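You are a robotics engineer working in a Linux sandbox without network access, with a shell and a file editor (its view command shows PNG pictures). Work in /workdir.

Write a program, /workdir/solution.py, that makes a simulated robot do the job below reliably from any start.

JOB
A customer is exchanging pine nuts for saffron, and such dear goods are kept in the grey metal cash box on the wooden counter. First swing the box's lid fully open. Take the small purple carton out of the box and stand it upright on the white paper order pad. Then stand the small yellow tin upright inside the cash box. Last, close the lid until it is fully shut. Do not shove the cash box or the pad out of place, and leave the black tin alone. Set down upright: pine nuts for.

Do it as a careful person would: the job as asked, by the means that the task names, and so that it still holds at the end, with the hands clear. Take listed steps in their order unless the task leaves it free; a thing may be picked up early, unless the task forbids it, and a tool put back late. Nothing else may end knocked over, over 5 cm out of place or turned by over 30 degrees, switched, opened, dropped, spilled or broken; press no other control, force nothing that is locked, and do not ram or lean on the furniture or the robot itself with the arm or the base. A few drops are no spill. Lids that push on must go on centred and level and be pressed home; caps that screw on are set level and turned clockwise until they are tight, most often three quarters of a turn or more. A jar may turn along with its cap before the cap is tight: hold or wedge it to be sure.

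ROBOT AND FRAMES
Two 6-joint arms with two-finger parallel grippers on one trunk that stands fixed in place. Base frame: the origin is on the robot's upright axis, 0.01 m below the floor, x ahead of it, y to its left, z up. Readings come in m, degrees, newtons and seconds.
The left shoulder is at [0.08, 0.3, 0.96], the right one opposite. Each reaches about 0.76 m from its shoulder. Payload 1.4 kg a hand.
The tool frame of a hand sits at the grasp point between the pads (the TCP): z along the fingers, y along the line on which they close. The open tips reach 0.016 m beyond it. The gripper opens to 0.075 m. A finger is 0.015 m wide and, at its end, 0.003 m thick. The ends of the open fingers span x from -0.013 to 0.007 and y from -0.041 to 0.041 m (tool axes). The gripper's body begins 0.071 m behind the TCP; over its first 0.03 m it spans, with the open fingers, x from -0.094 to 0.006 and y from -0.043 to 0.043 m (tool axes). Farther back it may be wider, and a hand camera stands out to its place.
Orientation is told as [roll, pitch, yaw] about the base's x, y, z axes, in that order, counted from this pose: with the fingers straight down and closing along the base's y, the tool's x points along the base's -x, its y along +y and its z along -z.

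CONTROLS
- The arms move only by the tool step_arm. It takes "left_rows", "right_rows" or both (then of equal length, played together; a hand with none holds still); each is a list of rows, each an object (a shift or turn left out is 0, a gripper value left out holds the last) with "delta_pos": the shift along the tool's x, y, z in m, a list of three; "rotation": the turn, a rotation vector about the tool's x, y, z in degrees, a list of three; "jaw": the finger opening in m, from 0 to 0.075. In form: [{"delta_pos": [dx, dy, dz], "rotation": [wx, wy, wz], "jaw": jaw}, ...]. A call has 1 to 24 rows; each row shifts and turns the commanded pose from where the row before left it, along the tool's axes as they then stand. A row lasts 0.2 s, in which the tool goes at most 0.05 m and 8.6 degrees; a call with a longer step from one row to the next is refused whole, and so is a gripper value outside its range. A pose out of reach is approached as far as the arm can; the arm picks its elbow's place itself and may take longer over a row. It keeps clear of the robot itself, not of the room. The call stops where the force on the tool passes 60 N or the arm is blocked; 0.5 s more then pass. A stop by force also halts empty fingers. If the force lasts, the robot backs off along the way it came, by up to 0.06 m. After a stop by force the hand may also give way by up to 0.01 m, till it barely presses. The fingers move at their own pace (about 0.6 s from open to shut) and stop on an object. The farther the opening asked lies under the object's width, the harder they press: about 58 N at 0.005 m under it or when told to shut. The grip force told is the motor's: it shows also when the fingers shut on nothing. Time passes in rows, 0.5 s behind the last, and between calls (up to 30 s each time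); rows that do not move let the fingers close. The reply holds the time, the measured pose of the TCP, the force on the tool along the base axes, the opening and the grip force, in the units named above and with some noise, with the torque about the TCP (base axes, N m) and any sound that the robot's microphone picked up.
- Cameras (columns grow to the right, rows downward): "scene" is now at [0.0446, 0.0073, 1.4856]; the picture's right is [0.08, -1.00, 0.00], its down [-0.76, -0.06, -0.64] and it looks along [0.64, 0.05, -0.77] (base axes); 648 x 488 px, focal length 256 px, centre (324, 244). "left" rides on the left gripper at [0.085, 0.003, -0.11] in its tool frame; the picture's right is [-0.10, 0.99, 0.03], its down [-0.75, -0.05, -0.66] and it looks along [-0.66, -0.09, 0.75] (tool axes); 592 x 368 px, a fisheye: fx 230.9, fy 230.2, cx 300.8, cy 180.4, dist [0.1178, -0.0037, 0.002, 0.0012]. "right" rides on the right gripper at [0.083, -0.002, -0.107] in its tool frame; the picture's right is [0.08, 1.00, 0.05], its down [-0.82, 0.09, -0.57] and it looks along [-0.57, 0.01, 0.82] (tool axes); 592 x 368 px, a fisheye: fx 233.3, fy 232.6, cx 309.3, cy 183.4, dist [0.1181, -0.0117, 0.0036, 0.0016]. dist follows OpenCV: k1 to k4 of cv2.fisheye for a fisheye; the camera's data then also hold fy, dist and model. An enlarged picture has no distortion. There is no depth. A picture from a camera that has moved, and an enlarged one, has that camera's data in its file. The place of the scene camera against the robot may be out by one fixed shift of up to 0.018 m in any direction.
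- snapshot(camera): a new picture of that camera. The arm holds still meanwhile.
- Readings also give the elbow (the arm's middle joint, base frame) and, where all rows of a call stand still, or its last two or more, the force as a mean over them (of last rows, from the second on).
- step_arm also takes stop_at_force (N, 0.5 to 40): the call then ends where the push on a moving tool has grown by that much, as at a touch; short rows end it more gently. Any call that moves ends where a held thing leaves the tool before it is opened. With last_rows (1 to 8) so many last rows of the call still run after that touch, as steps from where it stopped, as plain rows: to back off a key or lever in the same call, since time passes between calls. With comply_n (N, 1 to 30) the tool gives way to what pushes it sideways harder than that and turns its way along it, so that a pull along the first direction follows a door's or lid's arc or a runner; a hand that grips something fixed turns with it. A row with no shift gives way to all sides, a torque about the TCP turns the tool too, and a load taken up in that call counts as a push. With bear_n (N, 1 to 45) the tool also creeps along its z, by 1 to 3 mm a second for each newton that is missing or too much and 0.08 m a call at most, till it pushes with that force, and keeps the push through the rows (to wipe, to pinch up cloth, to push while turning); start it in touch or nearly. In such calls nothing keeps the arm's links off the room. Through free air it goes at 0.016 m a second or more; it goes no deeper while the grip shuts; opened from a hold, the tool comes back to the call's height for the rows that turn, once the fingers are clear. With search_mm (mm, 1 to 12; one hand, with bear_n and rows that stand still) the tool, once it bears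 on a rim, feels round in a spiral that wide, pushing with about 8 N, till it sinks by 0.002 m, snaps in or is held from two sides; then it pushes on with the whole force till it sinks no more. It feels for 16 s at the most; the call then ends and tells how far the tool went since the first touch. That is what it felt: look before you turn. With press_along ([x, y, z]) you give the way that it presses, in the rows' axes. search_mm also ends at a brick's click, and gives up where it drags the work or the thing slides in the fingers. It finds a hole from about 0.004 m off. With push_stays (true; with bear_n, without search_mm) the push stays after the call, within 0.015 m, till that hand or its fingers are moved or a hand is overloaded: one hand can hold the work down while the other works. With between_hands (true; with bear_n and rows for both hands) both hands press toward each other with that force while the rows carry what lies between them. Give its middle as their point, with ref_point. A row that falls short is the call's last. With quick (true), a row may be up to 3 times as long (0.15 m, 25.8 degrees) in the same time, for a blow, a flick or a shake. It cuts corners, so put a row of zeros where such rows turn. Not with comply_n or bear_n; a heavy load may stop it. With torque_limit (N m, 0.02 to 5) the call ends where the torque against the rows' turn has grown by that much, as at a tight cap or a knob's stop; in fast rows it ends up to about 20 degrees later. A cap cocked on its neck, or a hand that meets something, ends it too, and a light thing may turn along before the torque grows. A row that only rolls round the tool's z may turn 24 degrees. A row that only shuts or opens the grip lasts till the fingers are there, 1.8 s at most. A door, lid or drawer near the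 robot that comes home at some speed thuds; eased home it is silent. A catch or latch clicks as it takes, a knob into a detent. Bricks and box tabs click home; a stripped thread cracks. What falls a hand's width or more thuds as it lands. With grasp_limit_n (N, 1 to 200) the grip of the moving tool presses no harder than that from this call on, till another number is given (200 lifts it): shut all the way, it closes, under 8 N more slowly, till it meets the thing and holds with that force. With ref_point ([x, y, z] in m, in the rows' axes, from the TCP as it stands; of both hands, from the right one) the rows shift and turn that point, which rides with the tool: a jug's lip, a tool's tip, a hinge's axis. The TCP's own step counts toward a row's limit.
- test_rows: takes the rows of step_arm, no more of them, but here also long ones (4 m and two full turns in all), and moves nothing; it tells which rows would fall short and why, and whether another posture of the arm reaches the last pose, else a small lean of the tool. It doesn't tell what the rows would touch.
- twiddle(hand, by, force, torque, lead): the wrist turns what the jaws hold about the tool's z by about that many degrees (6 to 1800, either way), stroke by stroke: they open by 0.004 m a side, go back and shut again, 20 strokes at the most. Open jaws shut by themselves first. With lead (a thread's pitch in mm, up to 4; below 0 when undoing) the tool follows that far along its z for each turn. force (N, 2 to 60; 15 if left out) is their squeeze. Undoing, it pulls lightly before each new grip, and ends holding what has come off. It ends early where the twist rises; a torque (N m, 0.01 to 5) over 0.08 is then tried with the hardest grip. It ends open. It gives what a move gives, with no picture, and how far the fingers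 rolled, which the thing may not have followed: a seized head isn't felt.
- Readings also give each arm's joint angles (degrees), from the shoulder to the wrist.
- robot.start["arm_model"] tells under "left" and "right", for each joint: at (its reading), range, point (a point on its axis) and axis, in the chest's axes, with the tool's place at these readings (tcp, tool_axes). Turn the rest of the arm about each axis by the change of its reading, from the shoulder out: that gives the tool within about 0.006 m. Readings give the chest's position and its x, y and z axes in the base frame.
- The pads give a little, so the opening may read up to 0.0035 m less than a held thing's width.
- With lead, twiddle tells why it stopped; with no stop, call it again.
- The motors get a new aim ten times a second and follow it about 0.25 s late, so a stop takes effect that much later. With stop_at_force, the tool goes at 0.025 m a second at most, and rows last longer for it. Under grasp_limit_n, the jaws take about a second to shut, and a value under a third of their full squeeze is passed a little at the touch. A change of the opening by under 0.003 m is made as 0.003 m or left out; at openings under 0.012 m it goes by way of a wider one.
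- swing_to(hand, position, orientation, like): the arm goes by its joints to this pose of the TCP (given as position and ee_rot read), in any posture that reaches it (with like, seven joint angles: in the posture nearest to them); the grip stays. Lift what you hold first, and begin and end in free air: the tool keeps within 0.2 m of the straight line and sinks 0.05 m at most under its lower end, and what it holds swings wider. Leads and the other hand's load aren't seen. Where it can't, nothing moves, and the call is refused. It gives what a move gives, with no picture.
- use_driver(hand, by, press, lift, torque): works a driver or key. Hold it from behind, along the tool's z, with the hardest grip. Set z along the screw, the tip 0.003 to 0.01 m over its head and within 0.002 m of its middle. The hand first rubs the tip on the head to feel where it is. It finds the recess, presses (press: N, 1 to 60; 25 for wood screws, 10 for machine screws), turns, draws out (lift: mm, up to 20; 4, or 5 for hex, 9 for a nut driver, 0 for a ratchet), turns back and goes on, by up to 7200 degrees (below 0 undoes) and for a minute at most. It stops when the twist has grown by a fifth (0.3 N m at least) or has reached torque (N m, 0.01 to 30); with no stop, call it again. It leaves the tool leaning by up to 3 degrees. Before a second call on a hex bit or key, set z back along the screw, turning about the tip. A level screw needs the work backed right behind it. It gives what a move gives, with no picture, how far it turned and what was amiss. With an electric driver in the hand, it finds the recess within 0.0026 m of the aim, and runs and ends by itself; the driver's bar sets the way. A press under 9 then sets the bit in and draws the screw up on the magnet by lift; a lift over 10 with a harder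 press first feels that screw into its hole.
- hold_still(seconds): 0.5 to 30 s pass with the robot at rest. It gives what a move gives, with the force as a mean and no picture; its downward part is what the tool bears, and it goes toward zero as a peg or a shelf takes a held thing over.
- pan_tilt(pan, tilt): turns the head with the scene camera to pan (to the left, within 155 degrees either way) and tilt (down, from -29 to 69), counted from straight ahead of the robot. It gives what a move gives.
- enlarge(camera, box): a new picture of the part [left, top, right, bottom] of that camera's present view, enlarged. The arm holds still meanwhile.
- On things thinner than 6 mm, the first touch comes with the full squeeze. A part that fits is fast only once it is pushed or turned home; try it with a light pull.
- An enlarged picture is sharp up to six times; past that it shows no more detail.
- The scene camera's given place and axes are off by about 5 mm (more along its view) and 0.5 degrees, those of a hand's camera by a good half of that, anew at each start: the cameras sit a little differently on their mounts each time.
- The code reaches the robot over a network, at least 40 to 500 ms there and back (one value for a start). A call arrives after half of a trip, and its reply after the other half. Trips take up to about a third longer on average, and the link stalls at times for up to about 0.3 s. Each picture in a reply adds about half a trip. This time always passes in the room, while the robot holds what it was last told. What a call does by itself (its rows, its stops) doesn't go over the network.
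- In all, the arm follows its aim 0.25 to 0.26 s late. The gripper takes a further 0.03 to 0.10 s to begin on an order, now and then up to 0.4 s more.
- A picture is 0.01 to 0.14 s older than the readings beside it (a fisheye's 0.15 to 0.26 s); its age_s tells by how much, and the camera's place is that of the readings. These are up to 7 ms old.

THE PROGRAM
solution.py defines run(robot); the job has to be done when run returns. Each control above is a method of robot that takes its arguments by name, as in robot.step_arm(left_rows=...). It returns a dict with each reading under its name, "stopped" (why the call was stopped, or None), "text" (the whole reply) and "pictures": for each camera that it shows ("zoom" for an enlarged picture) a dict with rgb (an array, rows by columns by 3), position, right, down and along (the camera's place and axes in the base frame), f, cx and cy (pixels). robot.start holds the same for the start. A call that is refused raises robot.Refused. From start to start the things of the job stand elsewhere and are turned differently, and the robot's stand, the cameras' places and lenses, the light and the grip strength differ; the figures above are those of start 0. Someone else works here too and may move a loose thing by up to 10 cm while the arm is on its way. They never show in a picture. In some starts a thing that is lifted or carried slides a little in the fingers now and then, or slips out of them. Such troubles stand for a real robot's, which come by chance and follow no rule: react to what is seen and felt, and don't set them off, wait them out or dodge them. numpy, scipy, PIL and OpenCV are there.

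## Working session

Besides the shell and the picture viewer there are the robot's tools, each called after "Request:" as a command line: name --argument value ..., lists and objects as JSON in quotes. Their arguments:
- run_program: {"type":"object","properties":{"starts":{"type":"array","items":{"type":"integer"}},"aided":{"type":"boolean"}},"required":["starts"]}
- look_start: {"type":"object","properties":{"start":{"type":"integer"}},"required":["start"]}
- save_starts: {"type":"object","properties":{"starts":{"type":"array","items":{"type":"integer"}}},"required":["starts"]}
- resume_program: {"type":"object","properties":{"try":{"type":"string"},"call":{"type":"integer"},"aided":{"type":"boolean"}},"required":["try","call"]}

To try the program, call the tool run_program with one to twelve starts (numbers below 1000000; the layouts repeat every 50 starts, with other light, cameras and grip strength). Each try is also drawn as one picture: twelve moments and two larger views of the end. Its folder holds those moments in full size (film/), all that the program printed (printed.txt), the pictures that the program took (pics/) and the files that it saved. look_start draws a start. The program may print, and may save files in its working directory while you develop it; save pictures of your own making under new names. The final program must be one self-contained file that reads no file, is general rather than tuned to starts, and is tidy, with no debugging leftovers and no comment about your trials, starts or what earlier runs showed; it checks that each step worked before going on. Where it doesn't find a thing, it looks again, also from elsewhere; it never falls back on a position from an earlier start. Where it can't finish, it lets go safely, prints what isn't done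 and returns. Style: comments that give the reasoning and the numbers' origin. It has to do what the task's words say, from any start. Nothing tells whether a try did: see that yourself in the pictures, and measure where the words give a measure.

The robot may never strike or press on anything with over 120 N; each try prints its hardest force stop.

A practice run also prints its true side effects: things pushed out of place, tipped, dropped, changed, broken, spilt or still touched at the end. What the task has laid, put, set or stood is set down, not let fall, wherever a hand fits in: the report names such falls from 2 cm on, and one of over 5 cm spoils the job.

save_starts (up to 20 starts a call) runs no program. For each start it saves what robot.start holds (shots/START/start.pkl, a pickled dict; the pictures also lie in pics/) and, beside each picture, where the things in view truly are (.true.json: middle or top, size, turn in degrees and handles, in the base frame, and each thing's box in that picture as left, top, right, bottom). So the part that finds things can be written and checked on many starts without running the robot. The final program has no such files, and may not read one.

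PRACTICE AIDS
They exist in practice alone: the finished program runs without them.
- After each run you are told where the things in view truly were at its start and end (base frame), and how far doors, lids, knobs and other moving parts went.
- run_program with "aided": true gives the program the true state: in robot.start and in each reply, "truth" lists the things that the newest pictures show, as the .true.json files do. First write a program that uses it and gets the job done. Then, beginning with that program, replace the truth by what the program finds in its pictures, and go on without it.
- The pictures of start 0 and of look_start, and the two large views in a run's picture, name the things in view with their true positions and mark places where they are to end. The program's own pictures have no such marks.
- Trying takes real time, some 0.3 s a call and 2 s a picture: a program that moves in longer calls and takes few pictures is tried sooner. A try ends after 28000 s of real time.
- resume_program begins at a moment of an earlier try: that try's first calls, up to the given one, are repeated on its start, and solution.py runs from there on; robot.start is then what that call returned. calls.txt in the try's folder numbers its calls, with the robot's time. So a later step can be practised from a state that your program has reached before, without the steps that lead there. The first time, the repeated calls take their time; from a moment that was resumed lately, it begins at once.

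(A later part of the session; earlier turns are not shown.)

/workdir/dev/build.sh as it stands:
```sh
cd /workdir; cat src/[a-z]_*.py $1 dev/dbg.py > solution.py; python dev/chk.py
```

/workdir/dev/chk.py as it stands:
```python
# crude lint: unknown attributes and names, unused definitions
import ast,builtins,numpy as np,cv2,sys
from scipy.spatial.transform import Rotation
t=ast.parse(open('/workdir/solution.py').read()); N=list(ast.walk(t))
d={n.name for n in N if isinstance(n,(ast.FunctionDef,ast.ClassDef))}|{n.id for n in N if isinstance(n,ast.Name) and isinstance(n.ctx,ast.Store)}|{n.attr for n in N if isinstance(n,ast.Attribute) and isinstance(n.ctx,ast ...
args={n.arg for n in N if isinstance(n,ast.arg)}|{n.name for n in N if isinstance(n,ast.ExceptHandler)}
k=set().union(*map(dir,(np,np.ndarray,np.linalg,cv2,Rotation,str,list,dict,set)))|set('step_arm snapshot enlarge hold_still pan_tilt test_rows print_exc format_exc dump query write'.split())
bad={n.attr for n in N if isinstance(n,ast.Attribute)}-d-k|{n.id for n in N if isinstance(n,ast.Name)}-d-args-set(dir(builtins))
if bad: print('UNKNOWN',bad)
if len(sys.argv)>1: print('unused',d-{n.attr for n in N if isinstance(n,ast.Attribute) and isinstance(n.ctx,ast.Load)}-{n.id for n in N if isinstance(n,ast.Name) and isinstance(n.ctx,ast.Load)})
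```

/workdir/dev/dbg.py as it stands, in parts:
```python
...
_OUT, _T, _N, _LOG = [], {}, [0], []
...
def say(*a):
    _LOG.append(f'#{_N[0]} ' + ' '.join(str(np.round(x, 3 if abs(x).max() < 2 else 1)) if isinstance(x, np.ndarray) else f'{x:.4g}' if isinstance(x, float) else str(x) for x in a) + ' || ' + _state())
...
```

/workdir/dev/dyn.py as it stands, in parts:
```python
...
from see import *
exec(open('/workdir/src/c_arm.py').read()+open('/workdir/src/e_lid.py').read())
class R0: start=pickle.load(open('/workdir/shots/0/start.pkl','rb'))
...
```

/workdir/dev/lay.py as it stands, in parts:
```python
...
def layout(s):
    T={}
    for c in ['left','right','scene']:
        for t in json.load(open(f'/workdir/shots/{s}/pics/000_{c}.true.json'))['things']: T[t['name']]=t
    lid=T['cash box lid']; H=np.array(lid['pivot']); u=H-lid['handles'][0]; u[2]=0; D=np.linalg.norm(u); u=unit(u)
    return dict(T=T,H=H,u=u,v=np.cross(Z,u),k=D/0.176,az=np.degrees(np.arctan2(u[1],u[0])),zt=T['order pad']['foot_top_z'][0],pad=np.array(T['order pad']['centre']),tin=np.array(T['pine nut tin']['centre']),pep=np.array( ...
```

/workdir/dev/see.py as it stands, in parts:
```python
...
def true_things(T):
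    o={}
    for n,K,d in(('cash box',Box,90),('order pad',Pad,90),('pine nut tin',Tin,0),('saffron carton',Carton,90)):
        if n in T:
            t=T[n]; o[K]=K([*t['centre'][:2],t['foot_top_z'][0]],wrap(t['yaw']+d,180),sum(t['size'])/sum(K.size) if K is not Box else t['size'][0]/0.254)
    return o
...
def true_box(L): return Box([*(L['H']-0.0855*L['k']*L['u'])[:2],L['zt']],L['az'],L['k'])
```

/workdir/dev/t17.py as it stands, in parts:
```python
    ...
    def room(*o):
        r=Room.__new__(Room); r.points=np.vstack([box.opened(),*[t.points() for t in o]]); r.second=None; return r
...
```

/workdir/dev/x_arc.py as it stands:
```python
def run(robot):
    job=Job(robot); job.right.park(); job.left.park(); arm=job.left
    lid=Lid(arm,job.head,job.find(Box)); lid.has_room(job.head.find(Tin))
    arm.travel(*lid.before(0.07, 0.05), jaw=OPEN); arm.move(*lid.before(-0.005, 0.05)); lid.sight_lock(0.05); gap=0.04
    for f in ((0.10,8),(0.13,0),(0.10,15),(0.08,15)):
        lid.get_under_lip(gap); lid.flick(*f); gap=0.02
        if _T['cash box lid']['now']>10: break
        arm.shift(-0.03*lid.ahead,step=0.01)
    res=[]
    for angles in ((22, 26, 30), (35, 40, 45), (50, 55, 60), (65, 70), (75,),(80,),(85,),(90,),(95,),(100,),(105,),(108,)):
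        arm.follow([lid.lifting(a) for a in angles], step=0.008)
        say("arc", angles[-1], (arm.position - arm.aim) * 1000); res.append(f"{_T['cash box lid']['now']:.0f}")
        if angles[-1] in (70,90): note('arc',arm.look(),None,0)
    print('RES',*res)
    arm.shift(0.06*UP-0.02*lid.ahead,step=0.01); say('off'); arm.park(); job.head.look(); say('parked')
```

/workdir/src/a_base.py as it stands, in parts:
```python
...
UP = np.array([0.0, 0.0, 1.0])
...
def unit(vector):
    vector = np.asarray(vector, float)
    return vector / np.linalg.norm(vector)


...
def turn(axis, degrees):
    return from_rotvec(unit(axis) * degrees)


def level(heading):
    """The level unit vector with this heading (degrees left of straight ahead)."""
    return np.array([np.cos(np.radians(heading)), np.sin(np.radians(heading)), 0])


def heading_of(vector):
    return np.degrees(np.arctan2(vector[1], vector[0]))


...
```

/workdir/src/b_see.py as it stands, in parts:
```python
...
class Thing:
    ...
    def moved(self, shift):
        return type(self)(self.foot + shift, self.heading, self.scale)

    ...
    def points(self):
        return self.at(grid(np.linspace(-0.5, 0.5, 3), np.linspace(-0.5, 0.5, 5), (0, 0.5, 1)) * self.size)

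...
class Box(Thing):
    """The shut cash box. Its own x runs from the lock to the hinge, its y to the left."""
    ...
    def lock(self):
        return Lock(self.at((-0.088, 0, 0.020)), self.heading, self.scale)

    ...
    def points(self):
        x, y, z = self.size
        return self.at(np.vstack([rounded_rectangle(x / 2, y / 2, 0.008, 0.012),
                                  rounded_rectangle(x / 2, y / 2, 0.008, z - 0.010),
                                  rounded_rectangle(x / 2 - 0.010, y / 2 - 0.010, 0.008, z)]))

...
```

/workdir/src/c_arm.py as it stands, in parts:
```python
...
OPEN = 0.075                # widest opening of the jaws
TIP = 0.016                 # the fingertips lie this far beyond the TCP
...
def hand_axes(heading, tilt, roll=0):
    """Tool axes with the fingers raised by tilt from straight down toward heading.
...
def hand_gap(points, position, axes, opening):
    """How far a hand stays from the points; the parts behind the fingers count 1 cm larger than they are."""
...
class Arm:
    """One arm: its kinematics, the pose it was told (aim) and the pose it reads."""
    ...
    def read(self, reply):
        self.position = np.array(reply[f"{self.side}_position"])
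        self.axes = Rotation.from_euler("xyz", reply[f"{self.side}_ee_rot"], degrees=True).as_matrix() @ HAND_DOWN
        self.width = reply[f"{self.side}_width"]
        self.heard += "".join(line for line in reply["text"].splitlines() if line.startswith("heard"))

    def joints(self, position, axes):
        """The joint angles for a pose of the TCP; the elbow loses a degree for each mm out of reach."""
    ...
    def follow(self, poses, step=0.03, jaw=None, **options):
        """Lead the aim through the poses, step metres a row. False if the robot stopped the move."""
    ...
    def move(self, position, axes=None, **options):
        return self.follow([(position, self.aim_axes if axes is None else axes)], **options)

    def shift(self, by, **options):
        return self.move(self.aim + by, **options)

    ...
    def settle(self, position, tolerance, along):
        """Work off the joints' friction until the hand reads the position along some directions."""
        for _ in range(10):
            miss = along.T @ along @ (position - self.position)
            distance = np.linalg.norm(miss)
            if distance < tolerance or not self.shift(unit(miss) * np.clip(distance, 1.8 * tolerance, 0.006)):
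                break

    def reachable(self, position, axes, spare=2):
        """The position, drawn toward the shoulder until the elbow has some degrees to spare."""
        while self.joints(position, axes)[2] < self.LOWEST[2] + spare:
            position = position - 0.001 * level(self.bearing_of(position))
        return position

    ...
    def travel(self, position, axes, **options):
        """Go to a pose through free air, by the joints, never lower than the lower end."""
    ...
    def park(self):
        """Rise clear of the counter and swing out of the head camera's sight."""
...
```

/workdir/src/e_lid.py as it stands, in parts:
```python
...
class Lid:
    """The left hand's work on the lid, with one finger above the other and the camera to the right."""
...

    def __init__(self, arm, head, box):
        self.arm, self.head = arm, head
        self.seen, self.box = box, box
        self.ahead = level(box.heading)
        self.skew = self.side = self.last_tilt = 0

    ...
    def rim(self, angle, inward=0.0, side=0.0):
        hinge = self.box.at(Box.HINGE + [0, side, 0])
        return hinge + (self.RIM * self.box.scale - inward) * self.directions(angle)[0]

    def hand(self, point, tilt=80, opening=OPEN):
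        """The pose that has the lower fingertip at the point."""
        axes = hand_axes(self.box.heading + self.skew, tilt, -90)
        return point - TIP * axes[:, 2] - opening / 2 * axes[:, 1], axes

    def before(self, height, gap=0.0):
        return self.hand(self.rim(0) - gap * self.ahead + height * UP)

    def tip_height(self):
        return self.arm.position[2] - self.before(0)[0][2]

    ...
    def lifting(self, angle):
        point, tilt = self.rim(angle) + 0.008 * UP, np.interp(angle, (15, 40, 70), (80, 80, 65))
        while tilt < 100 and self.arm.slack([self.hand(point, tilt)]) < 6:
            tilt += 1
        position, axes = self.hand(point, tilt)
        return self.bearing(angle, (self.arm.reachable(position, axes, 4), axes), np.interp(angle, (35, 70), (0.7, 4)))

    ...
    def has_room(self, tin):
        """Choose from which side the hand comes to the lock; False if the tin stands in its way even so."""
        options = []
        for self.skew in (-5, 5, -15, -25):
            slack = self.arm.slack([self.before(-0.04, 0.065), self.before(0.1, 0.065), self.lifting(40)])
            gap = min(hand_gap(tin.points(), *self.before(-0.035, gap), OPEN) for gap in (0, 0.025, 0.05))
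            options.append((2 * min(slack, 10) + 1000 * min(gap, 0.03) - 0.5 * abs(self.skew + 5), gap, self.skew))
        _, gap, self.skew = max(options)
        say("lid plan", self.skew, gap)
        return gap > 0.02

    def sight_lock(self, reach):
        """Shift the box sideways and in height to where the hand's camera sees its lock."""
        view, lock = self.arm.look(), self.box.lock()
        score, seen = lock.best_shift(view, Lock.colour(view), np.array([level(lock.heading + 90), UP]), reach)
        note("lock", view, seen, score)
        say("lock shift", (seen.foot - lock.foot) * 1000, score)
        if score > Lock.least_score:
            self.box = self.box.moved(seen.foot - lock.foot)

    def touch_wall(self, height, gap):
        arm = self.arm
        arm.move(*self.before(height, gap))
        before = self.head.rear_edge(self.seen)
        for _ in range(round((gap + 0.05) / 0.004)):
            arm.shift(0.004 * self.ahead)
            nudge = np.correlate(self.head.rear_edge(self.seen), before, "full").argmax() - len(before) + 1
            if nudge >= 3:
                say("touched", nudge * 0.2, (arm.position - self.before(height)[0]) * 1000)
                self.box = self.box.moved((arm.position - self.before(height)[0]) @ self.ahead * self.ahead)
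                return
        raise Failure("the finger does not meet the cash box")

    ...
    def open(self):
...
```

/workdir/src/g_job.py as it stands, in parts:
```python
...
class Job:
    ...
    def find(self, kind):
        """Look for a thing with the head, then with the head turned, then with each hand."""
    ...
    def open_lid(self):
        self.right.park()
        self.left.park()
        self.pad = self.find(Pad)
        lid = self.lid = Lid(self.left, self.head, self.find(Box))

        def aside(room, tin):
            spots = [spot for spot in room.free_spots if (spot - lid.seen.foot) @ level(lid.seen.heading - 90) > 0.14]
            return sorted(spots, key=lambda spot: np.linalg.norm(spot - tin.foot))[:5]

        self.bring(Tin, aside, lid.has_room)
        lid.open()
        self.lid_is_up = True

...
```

```bash
cd /workdir && python - <<'E'
s=open('src/e_lid.py').read()
s=s.replace('''    def __init__(self, arm, head, box):
        self.arm, self.head = arm, head
''','''    def __init__(self, arms, head, box):
        self.arms, self.arm, self.head = arms, None, head
''')
s=s.replace('''    def hand(self, point, tilt=80, opening=OPEN):
        """The pose that has the lower fingertip at the point."""
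        axes = hand_axes(self.box.heading + self.skew, tilt, -90)
        return point - TIP * axes[:, 2] - opening / 2 * axes[:, 1], axes
''','''    def hand(self, point, tilt=75, opening=OPEN):
        """The pose that has the lower fingertip at the point."""
        outward = self.arm.outward
        axes = hand_axes(self.box.heading + self.skew, tilt, -90 * outward)
        return point - axes @ [0, outward * opening / 2, TIP], axes
''')
a=s.index('        options = []'); b=s.index('    def sight_lock')
s=s[:a]+'''        def room():
            return min(hand_gap(tin.points(), *self.before(-0.035, gap), OPEN) for gap in (0, 0.025, 0.05)) > 0.02

        def ease(choice):
            self.arm, self.skew = choice
            slack = self.arm.slack([self.before(-0.04, 0.065), self.before(0.08, 0.065), self.lifting(40)])
            bend = abs(self.arm.joints(*self.before(0))[4])
            position, axes = self.hand(self.rim(Box.STOP) + 0.02 * self.ahead, 90, 0)
            short = np.linalg.norm(self.arm.reachable(position, axes) - position)
            return 4 * min(slack, 8) - 0.5 * max(bend, 25) - abs(self.skew) - 500 * short + 12 * room()

        self.arm, self.skew = max(product(self.arms, (-15, -8, 0, 8, 15)), key=ease)
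        say("lid plan", self.arm.side, self.skew, room())
        return room()

'''+s[b:]
open('src/e_lid.py','w').write(s)
s=open('src/g_job.py').read()
s=s.replace("Lid(self.left, self.head","Lid(self.arms, self.head")
open('src/g_job.py','w').write(s)
s=open('src/c_arm.py').read()
s=s.replace('''            if distance < tolerance or not self.shift(unit(miss) * np.clip(distance, 1.8 * tolerance, 0.006)):
                break
''','''            if distance < tolerance or (self.aim - self.position) @ miss > 0.016 * distance:
                break
            self.shift(unit(miss) * np.clip(distance, 1.8 * tolerance, 0.006))
''')
open('src/c_arm.py','w').write(s)
E
cd dev; cat > t22.py <<'E'
from dyn import *
import dyn
dyn.say=lambda *a:None
A=[Arm(R0,'left'),Arm(R0,'right')]; o=[]
for s in range(50):
    L=layout(s); T=true_things(L['T']); box=true_box(L); lid=Lid(A,None,box); r=lid.has_room(T[Tin])
    o.append(f"{s}:{lid.arm.side[0]}{lid.skew}q{lid.arm.joints(*lid.before(0))[4]:.0f}{'' if r else '*'}")
print(*o)
E
python t22.py
cat > x_flick.py <<'E'
_g=np.random.default_rng(1)
VAR=[(.10,20,.04,25,.005),(.10,20,.10,25,.005),(.10,20,.16,25,.005),(.10,20,.10,15,.010),(.10,20,.10,25,.015),(.10,20,.10,30,.005),
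(.12,10,.04,25,.005),(.12,10,.10,25,.005),(.12,10,.16,25,.005),(.12,10,.10,15,.010),(.12,10,.10,25,.015),(.12,10,.10,30,.005),
(.14,0,.10,25,.005),(.14,0,.16,25,.005),(.14,0,.10,15,.015),(.14,0,.10,30,.012),(.08,25,.10,22,.005),(.12,20,.12,30,.012)]
def run(robot):
    job=Job(robot); job.right.park(); job.left.park()
    lid=Lid(job.arms,job.head,job.find(Box)); lid.has_room(job.head.find(Tin)); arm=lid.arm
    arm.travel(*lid.before(0.07, 0.05), jaw=OPEN); arm.move(*lid.before(-0.005, 0.05)); lid.sight_lock(0.05)
    lid.touch_wall(-0.022,0.04); lead=(arm.aim - arm.position) @ lid.ahead
    arm.move(*lid.before(-0.03, 0.025), step=0.01); lid.sight_lock(0.024)
    H=lambda:np.array(_T['cash box lid']['handles'][0]); Y=lambda:heading_of(np.array(_T['cash box lid']['pivot'])-H())
    h0,y0,b0=H(),Y(),lid.box; res=[]
    try:
      for stroke,pitch,lean,end,fwd in VAR:
        h=H(); pv=np.array(_T['cash box lid']['pivot']); b=Box(b0.foot,b0.heading+Y()-y0,b0.scale); lid.box=b.moved(b0.lock().foot-b.lock().foot+h-h0); lid.ahead=level(b.heading); start=lid.before(-0.032)[0]
        arm.move(*lid.before(-0.03, 0.025), step=0.02)
        arm.move(start - 0.015 * lid.ahead, step=0.01); arm.settle(start, 0.003, UP[None]); arm.shift((0.014 + lead) * lid.ahead, step=0.005); z0=lid.tip_height()
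        top = arm.aim + stroke * unit(UP + lean * lid.ahead), turn(level(lid.box.heading + 90), pitch) @ arm.aim_axes
        p,a=lid.lifting(end); arm.heard=''
        if arm.slack([top,(p+fwd*lid.ahead,a)])<0: res.append('lim'); continue
        arm.follow([top,(p+fwd*lid.ahead,a)], step=0.15, quick=True)
        ang=_T['cash box lid']['now']; tl=_T['cash box']['tilt']; c='c' if 'click' in arm.heard else ''; th=lid.tip_height(); d=(_T['cash box lid']['pivot']-pv)@lid.ahead*1000
        say('flick',stroke,pitch,end,z0,(arm.position-arm.aim)*1000)
        res.append(f"{abs(ang):.0f}{c}{'T' if tl>3 else '' if ang>3 else '^' if th>0.02 else '_'}/{d:.0f}")
        if ang>3 or tl>3: arm.follow([lid.lifting(x) for x in [*range(end,2,-5),0]],step=0.01)
        if tl>3 or th<0.02: arm.move(*lid.before(-0.02), step=0.01)
        arm.shift(-(0.025+(arm.aim-lid.before(0)[0])@lid.ahead)*lid.ahead,step=0.01)
    finally: print('RES',arm.side,lid.skew,' '.join(f'{r:7}' for r in res))
E
cd ..; sh dev/build.sh dev/x_flick.py
```

```text
0:l0q28 1:r0q-43 2:l0q-6 3:l0q34 4:l0q14 5:r8q-33 6:r0q-22 7:r0q-37 8:r0q-37 9:l0q26 10:l0q22 11:l0q3 12:l0q31 13:r0q-28 14:r0q-32 15:l0q33 16:l0q36 17:l0q31 18:l0q30 19:r0q-33* 20:r0q-41 21:l-8q17 22:l-8q37 23:l-8q31 24:l0q34 25:r0q-37 26:l0q16 27:r0q-30* 28:l-8q37 29:l0q36* 30:l0q-11 31:l0q9 32:l0q11 33:r0q-16* 34:r0q-34 35:l0q40 36:l0q26 37:r0q-44 38:r0q-24* 39:r0q-37 40:l0q17 41:l0q27 42:l0q32 43:r0q-23 44:l-8q-8 45:l0q12 46:l0q27 47:l-8q-25 48:l0q43 49:r0q-29
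UNKNOWN {'default_rng'}
```

Request:
run_program --starts '[26,5,6,13,3,4,37]' --aided true

```text
start 26: the program ran to its end; ended at 169 s after 144 calls; force stops 0; side effects: cash box was pushed out of place; picture: runs/035_start26/film.png
truly, at the start (base frame, m): cash box lid middle [0.58, 0.147, 0.963], turned to -0.0 degrees (shut 0.0, open 105.0); saffron carton middle [0.563, 0.147, 0.924], turned 88.0 degrees; order pad middle [0.715, -0.14, 0.894], turned -93.0 degrees; pine nut tin middle [0.464, -0.125, 0.921], turned -171.0 degrees; pepper tin middle [0.484, -0.253, 0.921], turned 128.0 degrees; cash box middle [0.582, 0.146, 0.915], turned -92.0 degrees
truly, at the end (base frame, m): cash box lid middle [0.466, 0.117, 0.963], turned to -0.0 degrees (shut 0.0, open 105.0); saffron carton middle [0.5, 0.125, 0.924], turned 103.0 degrees; order pad middle [0.715, -0.14, 0.894], turned -93.0 degrees; pine nut tin middle [0.464, -0.125, 0.921], turned -171.0 degrees; cash box top [0.468, 0.118, 0.894], turned -76.0 degrees; cash box middle [0.468, 0.118, 0.915], turned -76.0 degrees; pepper tin middle [0.484, -0.253, 0.921], turned 128.0 degrees
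truly, parts that move: cash box lid turns from 0 (shut) to 105 (open) degrees: -0 at the start, -0 to 33.1 on the way, -0 at the end; cash register void key slides from 0 (shut) to 4 (open) mm: -0 at the start, -0 to -0 on the way, -0 at the end
RES left 0 0^/-2   0^/-6   0^/-1   8T/9    0^/-4   22T/7   33/-3   0^/-5   0^/-9   0^/-20  0^/-16  0^/-5   0^/-17  0^/-12  6T/11   0^/-30 
Failure('the left arm cannot reach that far')

start 5: the program ran to its end; ended at 216 s after 159 calls; force stops 0; side effects: none; picture: runs/035_start5/film.png
truly, at the start (base frame, m): cash box lid middle [0.453, 0.084, 0.968], turned to -0.0 degrees (shut 0.0, open 105.0); saffron carton middle [0.435, 0.08, 0.926], turned 104.0 degrees; order pad middle [0.583, -0.133, 0.895], turned 142.0 degrees; pine nut tin middle [0.368, -0.167, 0.922], turned 52.0 degrees; pepper tin middle [0.363, -0.312, 0.922], turned 44.0 degrees; cash box middle [0.455, 0.085, 0.918], turned -76.0 degrees; cash register total key middle [0.644, -0.451, 1.06], slid to -0.0 (shut 0.0, open 0.004); cash register drawer release key middle [0.632, -0.348, 1.06], slid to -0.0 (shut 0.0, open 0.004); cash register void key middle [0.626, -0.296, 1.06], slid to -0.0 (shut 0.0, open 0.004); cash register drawer middle [0.652, -0.444, 0.926], slid to 0.0 (shut 0.0, open 0.24)
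truly, at the end (base frame, m): cash box lid middle [0.48, 0.099, 0.968], turned to -0.0 degrees (shut 0.0, open 105.0); order pad middle [0.583, -0.133, 0.895], turned 142.0 degrees; pine nut tin middle [0.368, -0.167, 0.922], turned 52.0 degrees; cash box middle [0.483, 0.099, 0.918], turned -81.0 degrees; pepper tin middle [0.363, -0.312, 0.922], turned 44.0 degrees; cash register void key middle [0.626, -0.296, 1.06], slid to -0.0 (shut 0.0, open 0.004)
truly, parts that move: cash box lid turns from 0 (shut) to 105 (open) degrees: -0 at the start, -0 to 33.8 on the way, -0 at the end; cash register total key slides from 0 (shut) to 4 (open) mm: -0 at the start, -0 to -0 on the way, -0 at the end; cash register drawer release key slides from 0 (shut) to 4 (open) mm: -0 at the start, -0 to -0 on the way, -0 at the end; cash register void key slides from 0 (shut) to 4 (open) mm: -0 at the start, -0 to -0 on the way, -0 at the end; cash register drawer slides from 0 (shut) to 240 (open) mm: 0 at the start, 0 to 0 on the way, 0 at the end; cash register chestnuts key slides from 0 (shut) to 4 (open) mm: -0 at the start, -0 to -0 on the way, -0 at the end; cash register juice key slides from 0 (shut) to 4 (open) mm: -0 at the start, -0 to -0 on the way, -0 at the end; cash register parsley key slides from 0 (shut) to 4 (open) mm: -0 at the start, -0 to -0 on the way, -0 at the end
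RES right 8 0c^/0   25/0    24/2    0^/2    27/5    30/2    28/-1   0^/0    26/3    0^/1    32/1    31/0    0c^/1   0c^/6   26/1    34/3    0^/0    0c^/2

start 6: the program ran to its end; ended at 192 s after 149 calls; force stops 0; side effects: cash box was pushed out of place; cash box is still touched; picture: runs/035_start6/film.png
truly, at the start (base frame, m): cash box lid middle [0.505, 0.047, 0.983], turned to -0.0 degrees (shut 0.0, open 105.0); saffron carton middle [0.489, 0.04, 0.942], turned 111.0 degrees; order pad middle [0.561, -0.221, 0.912], turned 72.0 degrees; pine nut tin middle [0.398, -0.216, 0.937], turned 122.0 degrees; pepper tin middle [0.39, -0.327, 0.937], turned 130.0 degrees; cash box middle [0.507, 0.047, 0.934], turned -69.0 degrees; cash register drawer release key middle [0.611, -0.417, 1.077], slid to -0.0 (shut 0.0, open 0.004); cash register void key middle [0.608, -0.365, 1.077], slid to -0.0 (shut 0.0, open 0.004); cash register total key middle [0.617, -0.521, 1.077], slid to -0.0 (shut 0.0, open 0.004); cash register drawer middle [0.625, -0.515, 0.943], slid to 0.0 (shut 0.0, open 0.24); cash register juice key middle [0.661, -0.414, 1.077], slid to -0.0 (shut 0.0, open 0.004); cash register chestnuts key middle [0.664, -0.466, 1.077], slid to -0.0 (shut 0.0, open 0.004); cash register bag key middle [0.658, -0.362, 1.077], slid to -0.0 (shut 0.0, open 0.004); cash register parsley key middle [0.667, -0.518, 1.077], slid to -0.0 (shut 0.0, open 0.004)
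truly, at the end (base frame, m): cash box lid middle [0.596, 0.098, 0.983], turned to -0.0 degrees (shut 0.0, open 105.0); saffron carton middle [0.578, 0.099, 0.942], turned 87.0 degrees; order pad middle [0.561, -0.221, 0.912], turned 72.0 degrees; pine nut tin middle [0.398, -0.216, 0.937], turned 122.0 degrees; cash box middle [0.598, 0.097, 0.934], turned -93.0 degrees; pepper tin middle [0.39, -0.327, 0.937], turned 130.0 degrees
truly, parts that move: cash box lid turns from 0 (shut) to 105 (open) degrees: -0 at the start, -0 to 33.1 on the way, -0 at the end; cash register drawer release key slides from 0 (shut) to 4 (open) mm: -0 at the start, -0 to -0 on the way, -0 at the end; cash register void key slides from 0 (shut) to 4 (open) mm: -0 at the start, -0 to -0 on the way, -0 at the end; cash register total key slides from 0 (shut) to 4 (open) mm: -0 at the start, -0 to -0 on the way, -0 at the end; cash register drawer slides from 0 (shut) to 240 (open) mm: 0 at the start, 0 to 0 on the way, 0 at the end; cash register juice key slides from 0 (shut) to 4 (open) mm: -0 at the start, -0 to -0 on the way, -0 at the end; cash register chestnuts key slides from 0 (shut) to 4 (open) mm: -0 at the start, -0 to -0 on the way, -0 at the end; cash register bag key slides from 0 (shut) to 4 (open) mm: -0 at the start, -0 to -0 on the way, -0 at the end
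RES right 0 0c^/0   29/1    27/4    20/7    31/7    33/3    29/1    28/5    28/9    24/5    31/6    29/9    27/6    0c^/10  23/10   33/8    lim     lim

start 13: the program ran to its end; ended at 191 s after 153 calls; force stops 0; side effects: cash box hangs over the edge; picture: runs/035_start13/film.png
truly, at the start (base frame, m): cash box lid middle [0.548, 0.096, 0.979], turned to -0.0 degrees (shut 0.0, open 105.0); saffron carton middle [0.531, 0.091, 0.939], turned 107.0 degrees; order pad middle [0.582, -0.228, 0.908], turned 36.0 degrees; pine nut tin middle [0.425, -0.197, 0.934], turned -165.0 degrees; cash box top [0.55, 0.097, 0.908], turned -73.0 degrees; pepper tin middle [0.444, -0.285, 0.934], turned 131.0 degrees; cash box middle [0.55, 0.097, 0.93], turned -73.0 degrees; cash register void key middle [0.666, -0.359, 1.072], slid to -0.0 (shut 0.0, open 0.004); cash register drawer release key middle [0.67, -0.411, 1.072], slid to -0.0 (shut 0.0, open 0.004); cash register drawer middle [0.686, -0.508, 0.938], slid to 0.0 (shut 0.0, open 0.24)
truly, at the end (base frame, m): cash box lid middle [0.591, 0.117, 0.979], turned to -0.0 degrees (shut 0.0, open 105.0); saffron carton middle [0.579, 0.112, 0.939], turned 104.0 degrees; order pad middle [0.582, -0.228, 0.908], turned 36.0 degrees; pine nut tin middle [0.425, -0.197, 0.934], turned -165.0 degrees; cash box middle [0.594, 0.118, 0.93], turned -78.0 degrees; pepper tin middle [0.444, -0.285, 0.934], turned 131.0 degrees
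truly, parts that move: cash box lid turns from 0 (shut) to 105 (open) degrees: -0 at the start, -0 to 32.1 on the way, -0 at the end; cash register void key slides from 0 (shut) to 4 (open) mm: -0 at the start, -0 to -0 on the way, -0 at the end; cash register drawer release key slides from 0 (shut) to 4 (open) mm: -0 at the start, -0 to -0 on the way, -0 at the end; cash register drawer slides from 0 (shut) to 240 (open) mm: 0 at the start, 0 to 0 on the way, 0 at the end; cash register bag key slides from 0 (shut) to 4 (open) mm: -0 at the start, -0 to -0 on the way, -0 at the end; cash register juice key slides from 0 (shut) to 4 (open) mm: -0 at the start, -0 to -0 on the way, -0 at the end; cash register total key slides from 0 (shut) to 4 (open) mm: -0 at the start, -0 to -0 on the way, -0 at the end; cash register chestnuts key slides from 0 (shut) to 4 (open) mm: -0 at the start, -0 to -0 on the way, -0 at the end
RES right 0 0^/0    0c^/-1  26/3    0c^/-1  0c^/0   0c^/-1  30/0    29/1    0^/9    23/2    27/9    32/1    25/4    0T/11   21/5    29/9    0^/0    0c^/-1

start 3: the program ran to its end; ended at 202 s after 174 calls; force stops 0; side effects: cash box was pushed out of place; the hand isn't clear of cash box lid; picture: runs/035_start3/film.png
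truly, at the start (base frame, m): cash box lid middle [0.505, 0.123, 0.969], turned to -0.0 degrees (shut 0.0, open 105.0); saffron carton middle [0.488, 0.122, 0.928], turned 91.0 degrees; order pad middle [0.597, -0.168, 0.899], turned -45.0 degrees; pine nut tin middle [0.432, -0.118, 0.924], turned 15.0 degrees; pepper tin middle [0.387, -0.269, 0.924], turned 87.0 degrees; cash box middle [0.507, 0.123, 0.921], turned -89.0 degrees; cash register drawer middle [0.627, -0.498, 0.93], slid to 0.0 (shut 0.0, open 0.24); cash register void key middle [0.615, -0.348, 1.064], slid to -0.0 (shut 0.0, open 0.004); cash register drawer release key middle [0.616, -0.4, 1.064], slid to -0.0 (shut 0.0, open 0.004); cash register total key middle [0.619, -0.504, 1.064], slid to -0.0 (shut 0.0, open 0.004); cash register bag key middle [0.665, -0.347, 1.064], slid to -0.0 (shut 0.0, open 0.004); cash register juice key middle [0.666, -0.399, 1.064], slid to -0.0 (shut 0.0, open 0.004); cash register chestnuts key middle [0.667, -0.451, 1.064], slid to -0.0 (shut 0.0, open 0.004); cash register parsley key middle [0.669, -0.502, 1.064], slid to -0.0 (shut 0.0, open 0.004)
truly, at the end (base frame, m): cash box lid middle [0.603, 0.108, 0.969], turned to -0.0 degrees (shut 0.0, open 105.0); saffron carton middle [0.584, 0.103, 0.928], turned 110.0 degrees; order pad middle [0.597, -0.168, 0.899], turned -45.0 degrees; pine nut tin middle [0.432, -0.118, 0.924], turned 15.0 degrees; cash box top [0.605, 0.109, 0.899], turned -69.0 degrees; cash box middle [0.605, 0.109, 0.921], turned -69.0 degrees; pepper tin middle [0.387, -0.269, 0.924], turned 87.0 degrees; cash register drawer release key middle [0.616, -0.4, 1.064], slid to -0.0 (shut 0.0, open 0.004); cash register void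 key middle [0.615, -0.348, 1.064], slid to -0.0 (shut 0.0, open 0.004); cash register total key middle [0.619, -0.504, 1.064], slid to -0.0 (shut 0.0, open 0.004); cash register juice key middle [0.666, -0.399, 1.064], slid to -0.0 (shut 0.0, open 0.004); cash register chestnuts key middle [0.667, -0.451, 1.064], slid to -0.0 (shut 0.0, open 0.004); cash register bag key middle [0.665, -0.347, 1.064], slid to -0.0 (shut 0.0, open 0.004); cash register parsley key middle [0.669, -0.502, 1.064], slid to -0.0 (shut 0.0, open 0.004); cash register drawer middle [0.627, -0.498, 0.93], slid to 0.0 (shut 0.0, open 0.24); cash register wine key middle [0.716, -0.397, 1.064], slid to -0.0 (shut 0.0, open 0.004)
truly, parts that move: cash box lid turns from 0 (shut) to 105 (open) degrees: -0 at the start, -0 to 31.4 on the way, -0 at the end; cash register drawer slides from 0 (shut) to 240 (open) mm: 0 at the start, 0 to 0 on the way, 0 at the end; cash register void key slides from 0 (shut) to 4 (open) mm: -0 at the start, -0 to -0 on the way, -0 at the end; cash register drawer release key slides from 0 (shut) to 4 (open) mm: -0 at the start, -0 to -0 on the way, -0 at the end; cash register total key slides from 0 (shut) to 4 (open) mm: -0 at the start, -0 to -0 on the way, -0 at the end; cash register bag key slides from 0 (shut) to 4 (open) mm: -0 at the start, -0 to -0 on the way, -0 at the end; cash register juice key slides from 0 (shut) to 4 (open) mm: -0 at the start, -0 to -0 on the way, -0 at the end; cash register chestnuts key slides from 0 (shut) to 4 (open) mm: -0 at the start, -0 to -0 on the way, -0 at the end
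RES left 0 26/6    25/8    25/6    16/4    0^/16   28/8    29/1    27/4    25/6    16/11   28/5    29/3    24/7    24/13   18/12   31/6    lim     lim

start 4: the program ran to its end; ended at 220 s after 147 calls; force stops 0; side effects: cash box was pushed out of place; cash box is still touched; picture: runs/035_start4/film.png
truly, at the start (base frame, m): cash box lid middle [0.654, 0.168, 0.99], turned to -0.0 degrees (shut 0.0, open 105.0); saffron carton middle [0.635, 0.168, 0.944], turned 90.0 degrees; order pad middle [0.662, -0.06, 0.914], turned -57.0 degrees; pine nut tin middle [0.493, -0.117, 0.939], turned 6.0 degrees; pepper tin middle [0.489, -0.195, 0.939], turned 89.0 degrees; cash box middle [0.656, 0.168, 0.938], turned -90.0 degrees; cash register drawer middle [0.721, -0.411, 0.944], slid to 0.0 (shut 0.0, open 0.24)
truly, at the end (base frame, m): cash box lid middle [0.796, 0.161, 0.99], turned to -0.0 degrees (shut 0.0, open 105.0); saffron carton middle [0.86, 0.161, 0.944], turned 90.0 degrees; order pad middle [0.662, -0.06, 0.914], turned -57.0 degrees; pine nut tin middle [0.493, -0.117, 0.939], turned 6.0 degrees; cash box middle [0.798, 0.161, 0.938], turned -90.0 degrees; pepper tin middle [0.489, -0.195, 0.939], turned 89.0 degrees; cash register void key middle [0.721, -0.261, 1.078], slid to -0.0 (shut 0.0, open 0.004); cash register total key middle [0.712, -0.417, 1.078], slid to -0.0 (shut 0.0, open 0.004); cash register bag key middle [0.771, -0.264, 1.078], slid to -0.0 (shut 0.0, open 0.004)
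truly, parts that move: cash box lid turns from 0 (shut) to 105 (open) degrees: -0 at the start, -0 to 29.1 on the way, -0 at the end; cash register drawer slides from 0 (shut) to 240 (open) mm: 0 at the start, 0 to 0 on the way, 0 at the end; cash register drawer release key slides from 0 (shut) to 4 (open) mm: -0 at the start, -0 to -0 on the way, -0 at the end; cash register void key slides from 0 (shut) to 4 (open) mm: -0 at the start, -0 to -0 on the way, -0 at the end; cash register total key slides from 0 (shut) to 4 (open) mm: -0 at the start, -0 to -0 on the way, -0 at the end; cash register bag key slides from 0 (shut) to 4 (open) mm: -0 at the start, -0 to -0 on the way, -0 at the end; cash register granita key slides from 0 (shut) to 4 (open) mm: -0 at the start, -0 to -0 on the way, -0 at the end
RES left 0 0c^/-1  24/6    0^/3    14/9    26/12   29/7    25/9    26/4    0^/17   0^/13   0T/23   0T/19   0T/15   0^/22   16/7    27/14   lim     lim

start 37: the program ran to its end; ended at 194 s after 156 calls; force stops 0; side effects: cash box was pushed out of place; picture: runs/035_start37/film.png
truly, at the start (base frame, m): cash box lid middle [0.492, 0.058, 0.976], turned to -0.0 degrees (shut 0.0, open 105.0); saffron carton middle [0.475, 0.056, 0.937], turned 99.0 degrees; order pad middle [0.502, -0.255, 0.907], turned 163.0 degrees; pine nut tin middle [0.482, -0.158, 0.932], turned -129.0 degrees; pepper tin middle [0.365, -0.341, 0.932], turned 38.0 degrees; cash box middle [0.494, 0.058, 0.928], turned -81.0 degrees; cash register drawer release key middle [0.605, -0.48, 1.071], slid to -0.0 (shut 0.0, open 0.004); cash register void key middle [0.603, -0.428, 1.071], slid to -0.0 (shut 0.0, open 0.004); cash register total key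 middle [0.608, -0.584, 1.071], slid to -0.0 (shut 0.0, open 0.004); cash register drawer middle [0.616, -0.577, 0.937], slid to 0.0 (shut 0.0, open 0.24); cash register juice key middle [0.655, -0.478, 1.071], slid to -0.0 (shut 0.0, open 0.004); cash register bag key middle [0.653, -0.426, 1.071], slid to -0.0 (shut 0.0, open 0.004); cash register chestnuts key middle [0.656, -0.53, 1.071], slid to -0.0 (shut 0.0, open 0.004); cash register parsley key middle [0.658, -0.582, 1.071], slid to -0.0 (shut 0.0, open 0.004)
truly, at the end (base frame, m): cash box lid middle [0.647, 0.095, 0.976], turned to -0.0 degrees (shut 0.0, open 105.0); saffron carton middle [0.634, 0.09, 0.937], turned 110.0 degrees; order pad middle [0.502, -0.255, 0.907], turned 163.0 degrees; pine nut tin middle [0.482, -0.158, 0.932], turned -129.0 degrees; cash box top [0.649, 0.095, 0.907], turned -70.0 degrees; cash box middle [0.649, 0.095, 0.928], turned -70.0 degrees; pepper tin middle [0.365, -0.341, 0.932], turned 38.0 degrees
truly, parts that move: cash box lid turns from 0 (shut) to 105 (open) degrees: -0 at the start, -0 to 34.2 on the way, -0 at the end; cash register drawer release key slides from 0 (shut) to 4 (open) mm: -0 at the start, -0 to -0 on the way, -0 at the end; cash register void key slides from 0 (shut) to 4 (open) mm: -0 at the start, -0 to -0 on the way, -0 at the end; cash register total key slides from 0 (shut) to 4 (open) mm: -0 at the start, -0 to -0 on the way, -0 at the end; cash register drawer slides from 0 (shut) to 240 (open) mm: 0 at the start, 0 to 0 on the way, 0 at the end; cash register juice key slides from 0 (shut) to 4 (open) mm: -0 at the start, -0 to -0 on the way, -0 at the end; cash register bag key slides from 0 (shut) to 4 (open) mm: -0 at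 the start, -0 to -0 on the way, -0 at the end; cash register chestnuts key slides from 0 (shut) to 4 (open) mm: -0 at the start, -0 to -0 on the way, -0 at the end
RES right 0 0c^/1   0c^/5   26/12   18/16   29/19   31/10   30/7    30/6    0c^/13  24/9    33/11   32/8    27/10   0c^/14  25/15   34/12   21/16   30/17
```

```bash
cd /workdir && for f in dev/p[2-9].py dev/e1.py; do echo "## $f"; cat $f | cut -c1-210; done | head -150; grep flick runs/035_start26/log.txt | cut -c1-170 | head -8
```

```text
## dev/p2.py
def run(robot):
    L,R=Arm(robot,'left'),Arm(robot,'right'); out=[]
    T=truth(robot.start); lid=T['cash box lid']
    H=np.array(lid['pivot']); u=np.array(lid['pivot'])-lid['handles'][0]; u[2]=0; D=np.linalg.norm(u); u=unit(u); v=np.cross([0,0,1],u); Z=np.array([0,0,1.]); k=D/0.176
    az=np.degrees(np.arctan2(u[1],u[0]))
    def st():
        t=truth(L.last); print('   lid',t.get('cash box lid',{}).get('now'),t.get('cash box lid',{}).get('pivot'))
    L.go([0.38,0.3,1.1],ori(0,30))
    robot.pan_tilt(pan=5,tilt=45); c=snap(robot,'scene')
    def pic():
        out.append(('hand',L.last,zoom(robot,'scene',c,H-0.07*u+0.05*Z,3.2)))
        out.append(('own',L.last,snap(robot,'left')))
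    g=H-0.085*k*u+0.02*v+Z*(0.032*k+0.0185)
    for t in range(20,80,5):
        Q=ori(az-90,t)
        if all(margin('left',H+rot(v,a)@(g-H),rot(v,a*0.2)@Q)>0 for a in (0,15,30)) and margin('left',g+0.04*Z,Q)>0: break
    print(t,ik('left',g,Q))
    L.go(g+0.04*Z,Q,jaw=0.04); pic()
    L.go(g+0.015*Z); off=L.pc-L.p
    L.go(g+off,step=0.005); pic()
    L.go(jaw=0,grasp_limit_n=25); st(); pic()
    g=L.pc.copy()
    for a0,a1 in((0,5),(5,10),(10,20),(20,30),(30,35)):
        L.path([(H+rot(v,a)@(g-H),rot(v,a*0.2)@Q) for a in np.linspace(a0,a1,5)[1:]]); st()
    pic()
    L.go(jaw=0.03); st()
    L.go(L.pc+0.03*Z+0.05*v); st()
    L.read(robot.hold_still(seconds=3)); st(); pic()
    pickle.dump(out,open('out.pkl','wb'))
## dev/p3.py
def run(robot):
    L=Arm(robot,'left'); out=[]; Z=np.array([0,0,1.])
    c=snap(robot,'scene')
    def st():
        t=truth(L.last); print('   lid',t.get('cash box lid',{}).get('now'),t.get('cash box lid',{}).get('pivot'),t.get('cash box',{}).get('tilt'),t.get('cash box',{}).get('centre'),L.last['left_wrist_torque'])
    L.go(jaw=0.03); L.go(L.pc-0.008*Z,step=0.003); L.go(jaw=0,grasp_limit_n=200); L.go(jaw=0)
    for i in range(9):
        L.path([(L.pc+0.01*Z,L.Rc)]*4,step=0.004); st()
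        if L.last['stopped']: break
    out.append(('hand',L.last,zoom(robot,'scene',c,L.p,3.2)))
    pickle.dump(out,open('out.pkl','wb'))
## dev/p4.py
def main(robot,L,R,out):
    T=truth(robot.start); H,u,v,k,az=boxframe(T)
    R.go(R.pc+[-0.02,0,0.2],ori(0,20))
    L.go([0.38,0.3,1.1],ori(0,30))
    robot.pan_tilt(pan=5,tilt=50); c=snap(robot,'scene')
    gap=H-0.167*k*u-0.004*Z
    def pic():
        out.append(('hand',L.last,zoom(robot,'scene',c,gap,6)))
        h=snap(robot,'left'); out.append(('own',L.last,h)); out.append(('ownz',L.last,zoom(robot,'left',h,gap,4)))
    def at(P,Q): return P-0.016*Q[:,2]
    Q=ori(az-80,45); p=gap+0.1*v-0.025*u+0.06*Z; print(ik('left',p,Q)); L.go(p,Q); pic()
    Q=ori(az-15,72,90); p=at(gap-0.05*u+0.06*Z+0.05*v,Q); print(ik('left',p,Q)); L.go(p,Q,jaw=0)
    L.go(at(gap-0.025*u+0.05*v,Q)); pic()
    L.go(at(gap-0.025*u,Q)); pic(); print(robot.n)
    L.go(p)
    Q=ori(az-22,72,0); L.go(p,Q)
    Q=ori(az-22,75,-90); p=at(gap-0.05*u+0.06*Z,Q); print(ik('left',p,Q)); L.go(p,Q)
    L.go(at(gap-0.025*u+0.03*v,Q)); pic()
    L.go(at(gap-0.02*u,Q)); pic(); st(L)
## dev/p5.py
def main(robot,L,R,out):
    T=truth(robot.start); H,u,v,k,az=boxframe(T)
    c=snap(robot,'scene'); cor=H-0.168*k*u+0.127*k*v-0.028*Z
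    def pic():
        out.append(('hand',L.last,zoom(robot,'scene',c,cor,6)))
        h=snap(robot,'left'); out.append(('ownz',L.last,zoom(robot,'left',h,L.p,2.2)))
    L.go(L.pc-0.03*u+0.08*Z)
    Q=ori(az-45,62); b=unit(u-v)
    L.go(cor-0.05*b+0.1*Z,Q,jaw=0.075)
    L.go(cor-0.02*b+0.008*Z)
    L.go(cor+0.012*b+0.008*Z,step=0.01); pic(); st(L)
    for f in (5,12,25,60):
        L.go(jaw=0,grasp_limit_n=f); L.read(robot.hold_still(seconds=1)); L.show(); st(L)
        if f in (5,25): pic()
        if L.w<0.01: return
    for i in range(4):
        L.go(L.pc+0.015*Z,step=0.005); st(L)
    pic()
## dev/p6.py
def main(robot,L,R,out):
    T=truth(robot.start); H,u,v,k,az=boxframe(T)
    c=snap(robot,'scene'); lip=H-0.1715*k*u+0.006*Z
    def pic():
        out.append(('hand',L.last,zoom(robot,'scene',c,lip,5)))
        h=snap(robot,'left'); out.append(('ownz',L.last,zoom(robot,'left',h,L.p+0.016*L.R[:,2],5)))
    Q=ori(az-3,85,-90); p=lip-0.016*Q[:,2]; print(ik('left',p,Q))
    L.go(p-0.02*u+0.002*Z,Q,jaw=0.022)
    L.go(p+0.002*Z,step=0.004); pic(); st(L)
    L.go(L.pc+np.clip(p-L.p,-0.004,0.004),step=0.002); st(L)
    L.go(jaw=0); L.go(jaw=0); pic(); st(L)
    p,Q=L.p.copy(),L.R.copy()
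    for f in (1.5,2.5,3.5,4,4.5,5,5.5,6,7):
        L.go(*lead('left',p,Q,f*Z-0.3*u),step=0.005); st(L)
        if L.last['stopped']: break
    pic()
## dev/p7.py
def main(robot,L,R,out):
    L.read(robot.hold_still(seconds=0.5)); T=truth(L.last); H=np.array(T['cash box lid']['pivot']); v=unit(T['cash box lid']['axis']); u=np.cross(v,Z); az=np.degrees(np.arctan2(u[1],u[0]))
    c=snap(robot,'scene'); lip=H-0.1715*u+0.006*Z
    def pic():
        out.append(('hand',L.last,zoom(robot,'scene',c,H-0.07*u+0.05*Z,3)))
        h=snap(robot,'left'); out.append(('own',L.last,h))
    pic(); Q=L.Rc.copy()
    L.go(L.pc+0.025*u,step=0.005); st(L)
    for i in range(3):
        L.go(L.pc-0.015*Z,step=0.005); st(L)
    L.read(robot.hold_still(seconds=2)); st(L); pic()
    def tcp(a,r,Q,w): return H+rot(v,a)@(-r*u-0.003*Z)-0.016*Q[:,2]+w/2*Q[:,1]*np.sign(Q[2,1])
    L.go(tcp(22,0.15,Q,0.05),jaw=0.05); L.go(tcp(24,0.15,Q,0.025),jaw=0.025); L.go(tcp(26,0.15,Q,0),jaw=0); st(L)
    for a in (35,45,55,65,75,85,92,98,104,108):
        Q=ori(az-8,min(85+(a-25)*0.6,100),-90); p=tcp(a,0.145,Q,0)
        if margin('left',p,Q)<0: print('margin',a,ik('left',p,Q))
        L.go(p,Q,step=0.01); st(L)
        if a in (55,85,108): pic()
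    L.go(L.pc-0.08*u); L.read(robot.hold_still(seconds=2)); st(L); pic()
## dev/p8.py
def frame(A):
    T=truth(A.last); lid=T['cash box lid']; H=np.array(lid['pivot']); c=np.array(T['cash box']['centre']); u=H-c; u[2]=0; u=unit(u)
    return H,u,np.cross(Z,u),np.degrees(np.arctan2(u[1],u[0]))
def main(robot,L,R,out):
    H0,u0,v0,k,az=boxframe(truth(robot.start))
    R.go(R.pc+[-0.02,0,0.2],ori(0,20))
    L.go([0.38,0.3,1.1],ori(0,30),jaw=0.075)
    robot.pan_tilt(pan=5,tilt=50); snap(robot,'scene')
    Q=ori(az-5,80,-90); up=Q[:,1]*np.sign(Q[2,1])
    def tcp(P,Q): return P-0.016*Q[:,2]+0.0375*Q[:,1]*np.sign(Q[2,1])
    L.go(tcp(H0-0.21*k*u0+0.06*Z,Q),Q)
    for pitch,ds in ((0,(0.07,0.09,0.11,0.13,0.149)),(20,(0.03,0.05,0.07,0.09,0.11,0.13,0.149))):
      for d in ds:
        H,u,v,az=frame(L); Q=ori(az-5,80,-90)
        w=H-0.168*k*u-0.035*Z
        L.go(tcp(w-0.03*u,Q),Q); L.go(tcp(w-0.008*u,Q),step=0.005); lag=(L.pc-L.p)@u
        for i in range(10):
            L.go(L.pc+0.002*u)
            if (L.pc-L.p)@u-lag>0.002: break
        tip=L.p+0.016*L.R[:,2]-0.0375*up; p=L.pc.copy(); H1=frame(L)[0]
        hold=H+rot(v,15)@(((tip-H)@u+0.003)*u)
        ph,Qh=lead('left',tcp(hold,Q),Q,2.2*Z)
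        L.path([(p+d*unit(Z+0.04*u),rot(v,pitch)@Q),(ph,Qh)],step=0.15,astep=25.7,quick=True)
        t=truth(L.last); H2=frame(L)[0]
        print(f"pitch {pitch} d {d} tip {(tip-H)@u/k:.4f} {tip[2]-H[2]:.3f} pushed {(H1-H)@u*1000:.0f} lid {t['cash box lid']['now']} tilt {t['cash box']['tilt']} moved {(H2-H1)@u*1000:.0f} {(H2-H1)@v*1000:.0f}
        L.go(p+(H2-H1)+0.02*Z-0.003*u,Q,step=0.008); h=[l for l in L.last['text'].split('\n') if l.startswith(('heard','stop'))]
        L.go(L.pc-0.03*u)
        if t['cash box lid']['now']>1: print('    lowered',truth(L.last)['cash box lid']['now'],h); break
    print('carton',truth(L.last).get('saffron carton'))
## dev/p9.py
def main(robot,L,R,out):
#57 flick 0.1 20 25 -0.03048 [1.506 0.053 1.752] || lid -0.0 box 2,-1 y0 t0 carton [0.566, 0.146, 0.924] t0 y89
#62 flick 0.1 20 25 -0.03048 [ 2.8 -0.   4.5] || lid -0.0 box -4,0 y0 t0 carton [0.575, 0.146, 0.924] t0 y88
#67 flick 0.1 20 25 -0.03128 [1.6 1.3 3.1] || lid -0.0 box -5,0 y0 t0
#72 flick 0.1 20 15 -0.03088 [ -2.5  -0.3 -16.7] || lid 7.6 box 1,0 y0 t11 carton [0.582, 0.146, 0.938] t11 y88
#80 flick 0.1 20 25 -0.02578 [1.699 1.074 1.646] || lid -0.0 box -4,-1 y1 t0 carton [0.579, 0.145, 0.924] t0 y89
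#85 flick 0.1 20 30 -0.03218 [-1.6 -0.5 -6.7] || lid 21.9 box -1,-1 y1 t9 carton [0.585, 0.145, 0.935] t9 y89
#92 flick 0.12 10 25 -0.03088 [-0.5 -0.3  2.7] || lid 33.1 box 2,-3 y3 t1 carton [0.588, 0.143, 0.925] t1 y91
#98 flick 0.12 10 25 -0.02978 [ 0.2 -2.8  5.5] || lid -0.0 box -3,-2 y3 t0 carton [0.596, 0.144, 0.924] t0 y90
```

```bash
cd /workdir && cat > dev/x_flick.py <<'E'
VAR=[(75,32,0,120,10,5,25,5,0),(65,45,0,120,10,5,25,5,0),(65,45,0,130,20,5,25,8,0),(65,45,3,130,20,12,28,8,0),(65,45,3,148,15,15,32,8,0),(65,45,6,147,15,25,32,8,0),(65,45,9,145,15,35,35,8,0),
(80,35,0,120,10,5,28,8,0),(80,35,4,148,10,20,35,8,0),(80,35,7,145,10,35,38,8,0),(65,45,3,148,20,15,24,8,70),(75,35,2,148,15,12,24,8,70),(72,40,0,148,8,6,24,8,50),(72,40,0,130,10,5,30,10,0)]
def run(robot):
    job=Job(robot); job.right.park(); job.left.park()
    lid=Lid(job.arms,job.head,job.find(Box)); lid.has_room(job.head.find(Tin)); arm=lid.arm
    arm.travel(*lid.before(0.07, 0.05), jaw=OPEN); arm.move(*lid.before(-0.005, 0.05)); lid.sight_lock(0.05)
    lid.touch_wall(-0.022,0.04); lead=(arm.aim - arm.position) @ lid.ahead
    arm.move(*lid.before(-0.03, 0.025), step=0.01); lid.sight_lock(0.024)
    H=lambda:np.array(_T['cash box lid']['handles'][0]); Y=lambda:heading_of(np.array(_T['cash box lid']['pivot'])-H())
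    h0,y0,b0=H(),Y(),lid.box; res=[]
    try:
      for t0,low,g0,stroke,pitch,f1,end,fwd,brake in VAR:
        h=H(); pv=np.array(_T['cash box lid']['pivot']); b=Box(b0.foot,b0.heading+Y()-y0,b0.scale); lid.box=b.moved(b0.lock().foot-b.lock().foot+h-h0); u=lid.ahead=level(b.heading); start,ax=lid.hand(lid.rim(0)-low/1000*UP,t0)
        arm.move(start+0.01*UP-0.025*u,ax, step=0.02)
        arm.move(start - 0.02*u, step=0.01); arm.settle(start, 0.002, UP[None]); arm.shift((0.019-g0/1000 + lead) * u, step=0.005); z0=arm.position[2]-start[2]
        top = arm.aim + stroke/1000*UP + f1/1000*u, turn(level(lid.box.heading + 90), pitch) @ arm.aim_axes
        p,a=lid.lifting(end); arm.heard=''; p=p+fwd/1000*u; P=[top]+([(p-brake/1000*UP,a)] if brake else [])+[(p,a)]
        if arm.slack(P)<0: res.append('lim'); continue
        arm.follow(P, step=0.15, quick=True)
        ang=_T['cash box lid']['now']; tl=_T['cash box']['tilt']; c='c' if 'click' in arm.heard else ''; th=lid.tip_height(); d=(_T['cash box lid']['pivot']-pv)@u*1000
        say('flick',stroke,pitch,end,z0,(arm.position-arm.aim)*1000)
        res.append(f"{abs(ang):.0f}{c}{'T' if tl>3 else '' if ang>3 else '^' if th>0.02 else '_'}/{d:.0f}")
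        if ang>3 or tl>3: arm.follow([lid.lifting(x) for x in [*range(end,2,-5),0]],step=0.01)
        if tl>3 or th<0.02: arm.move(*lid.before(-0.02), step=0.01)
        arm.shift(-(0.025+(arm.aim-lid.before(0)[0])@u)*u,step=0.01)
    finally: print('RES',arm.side,lid.skew,' '.join(f'{r:7}' for r in res))
E
sh dev/build.sh dev/x_flick.py
```

```text
(no output)
```

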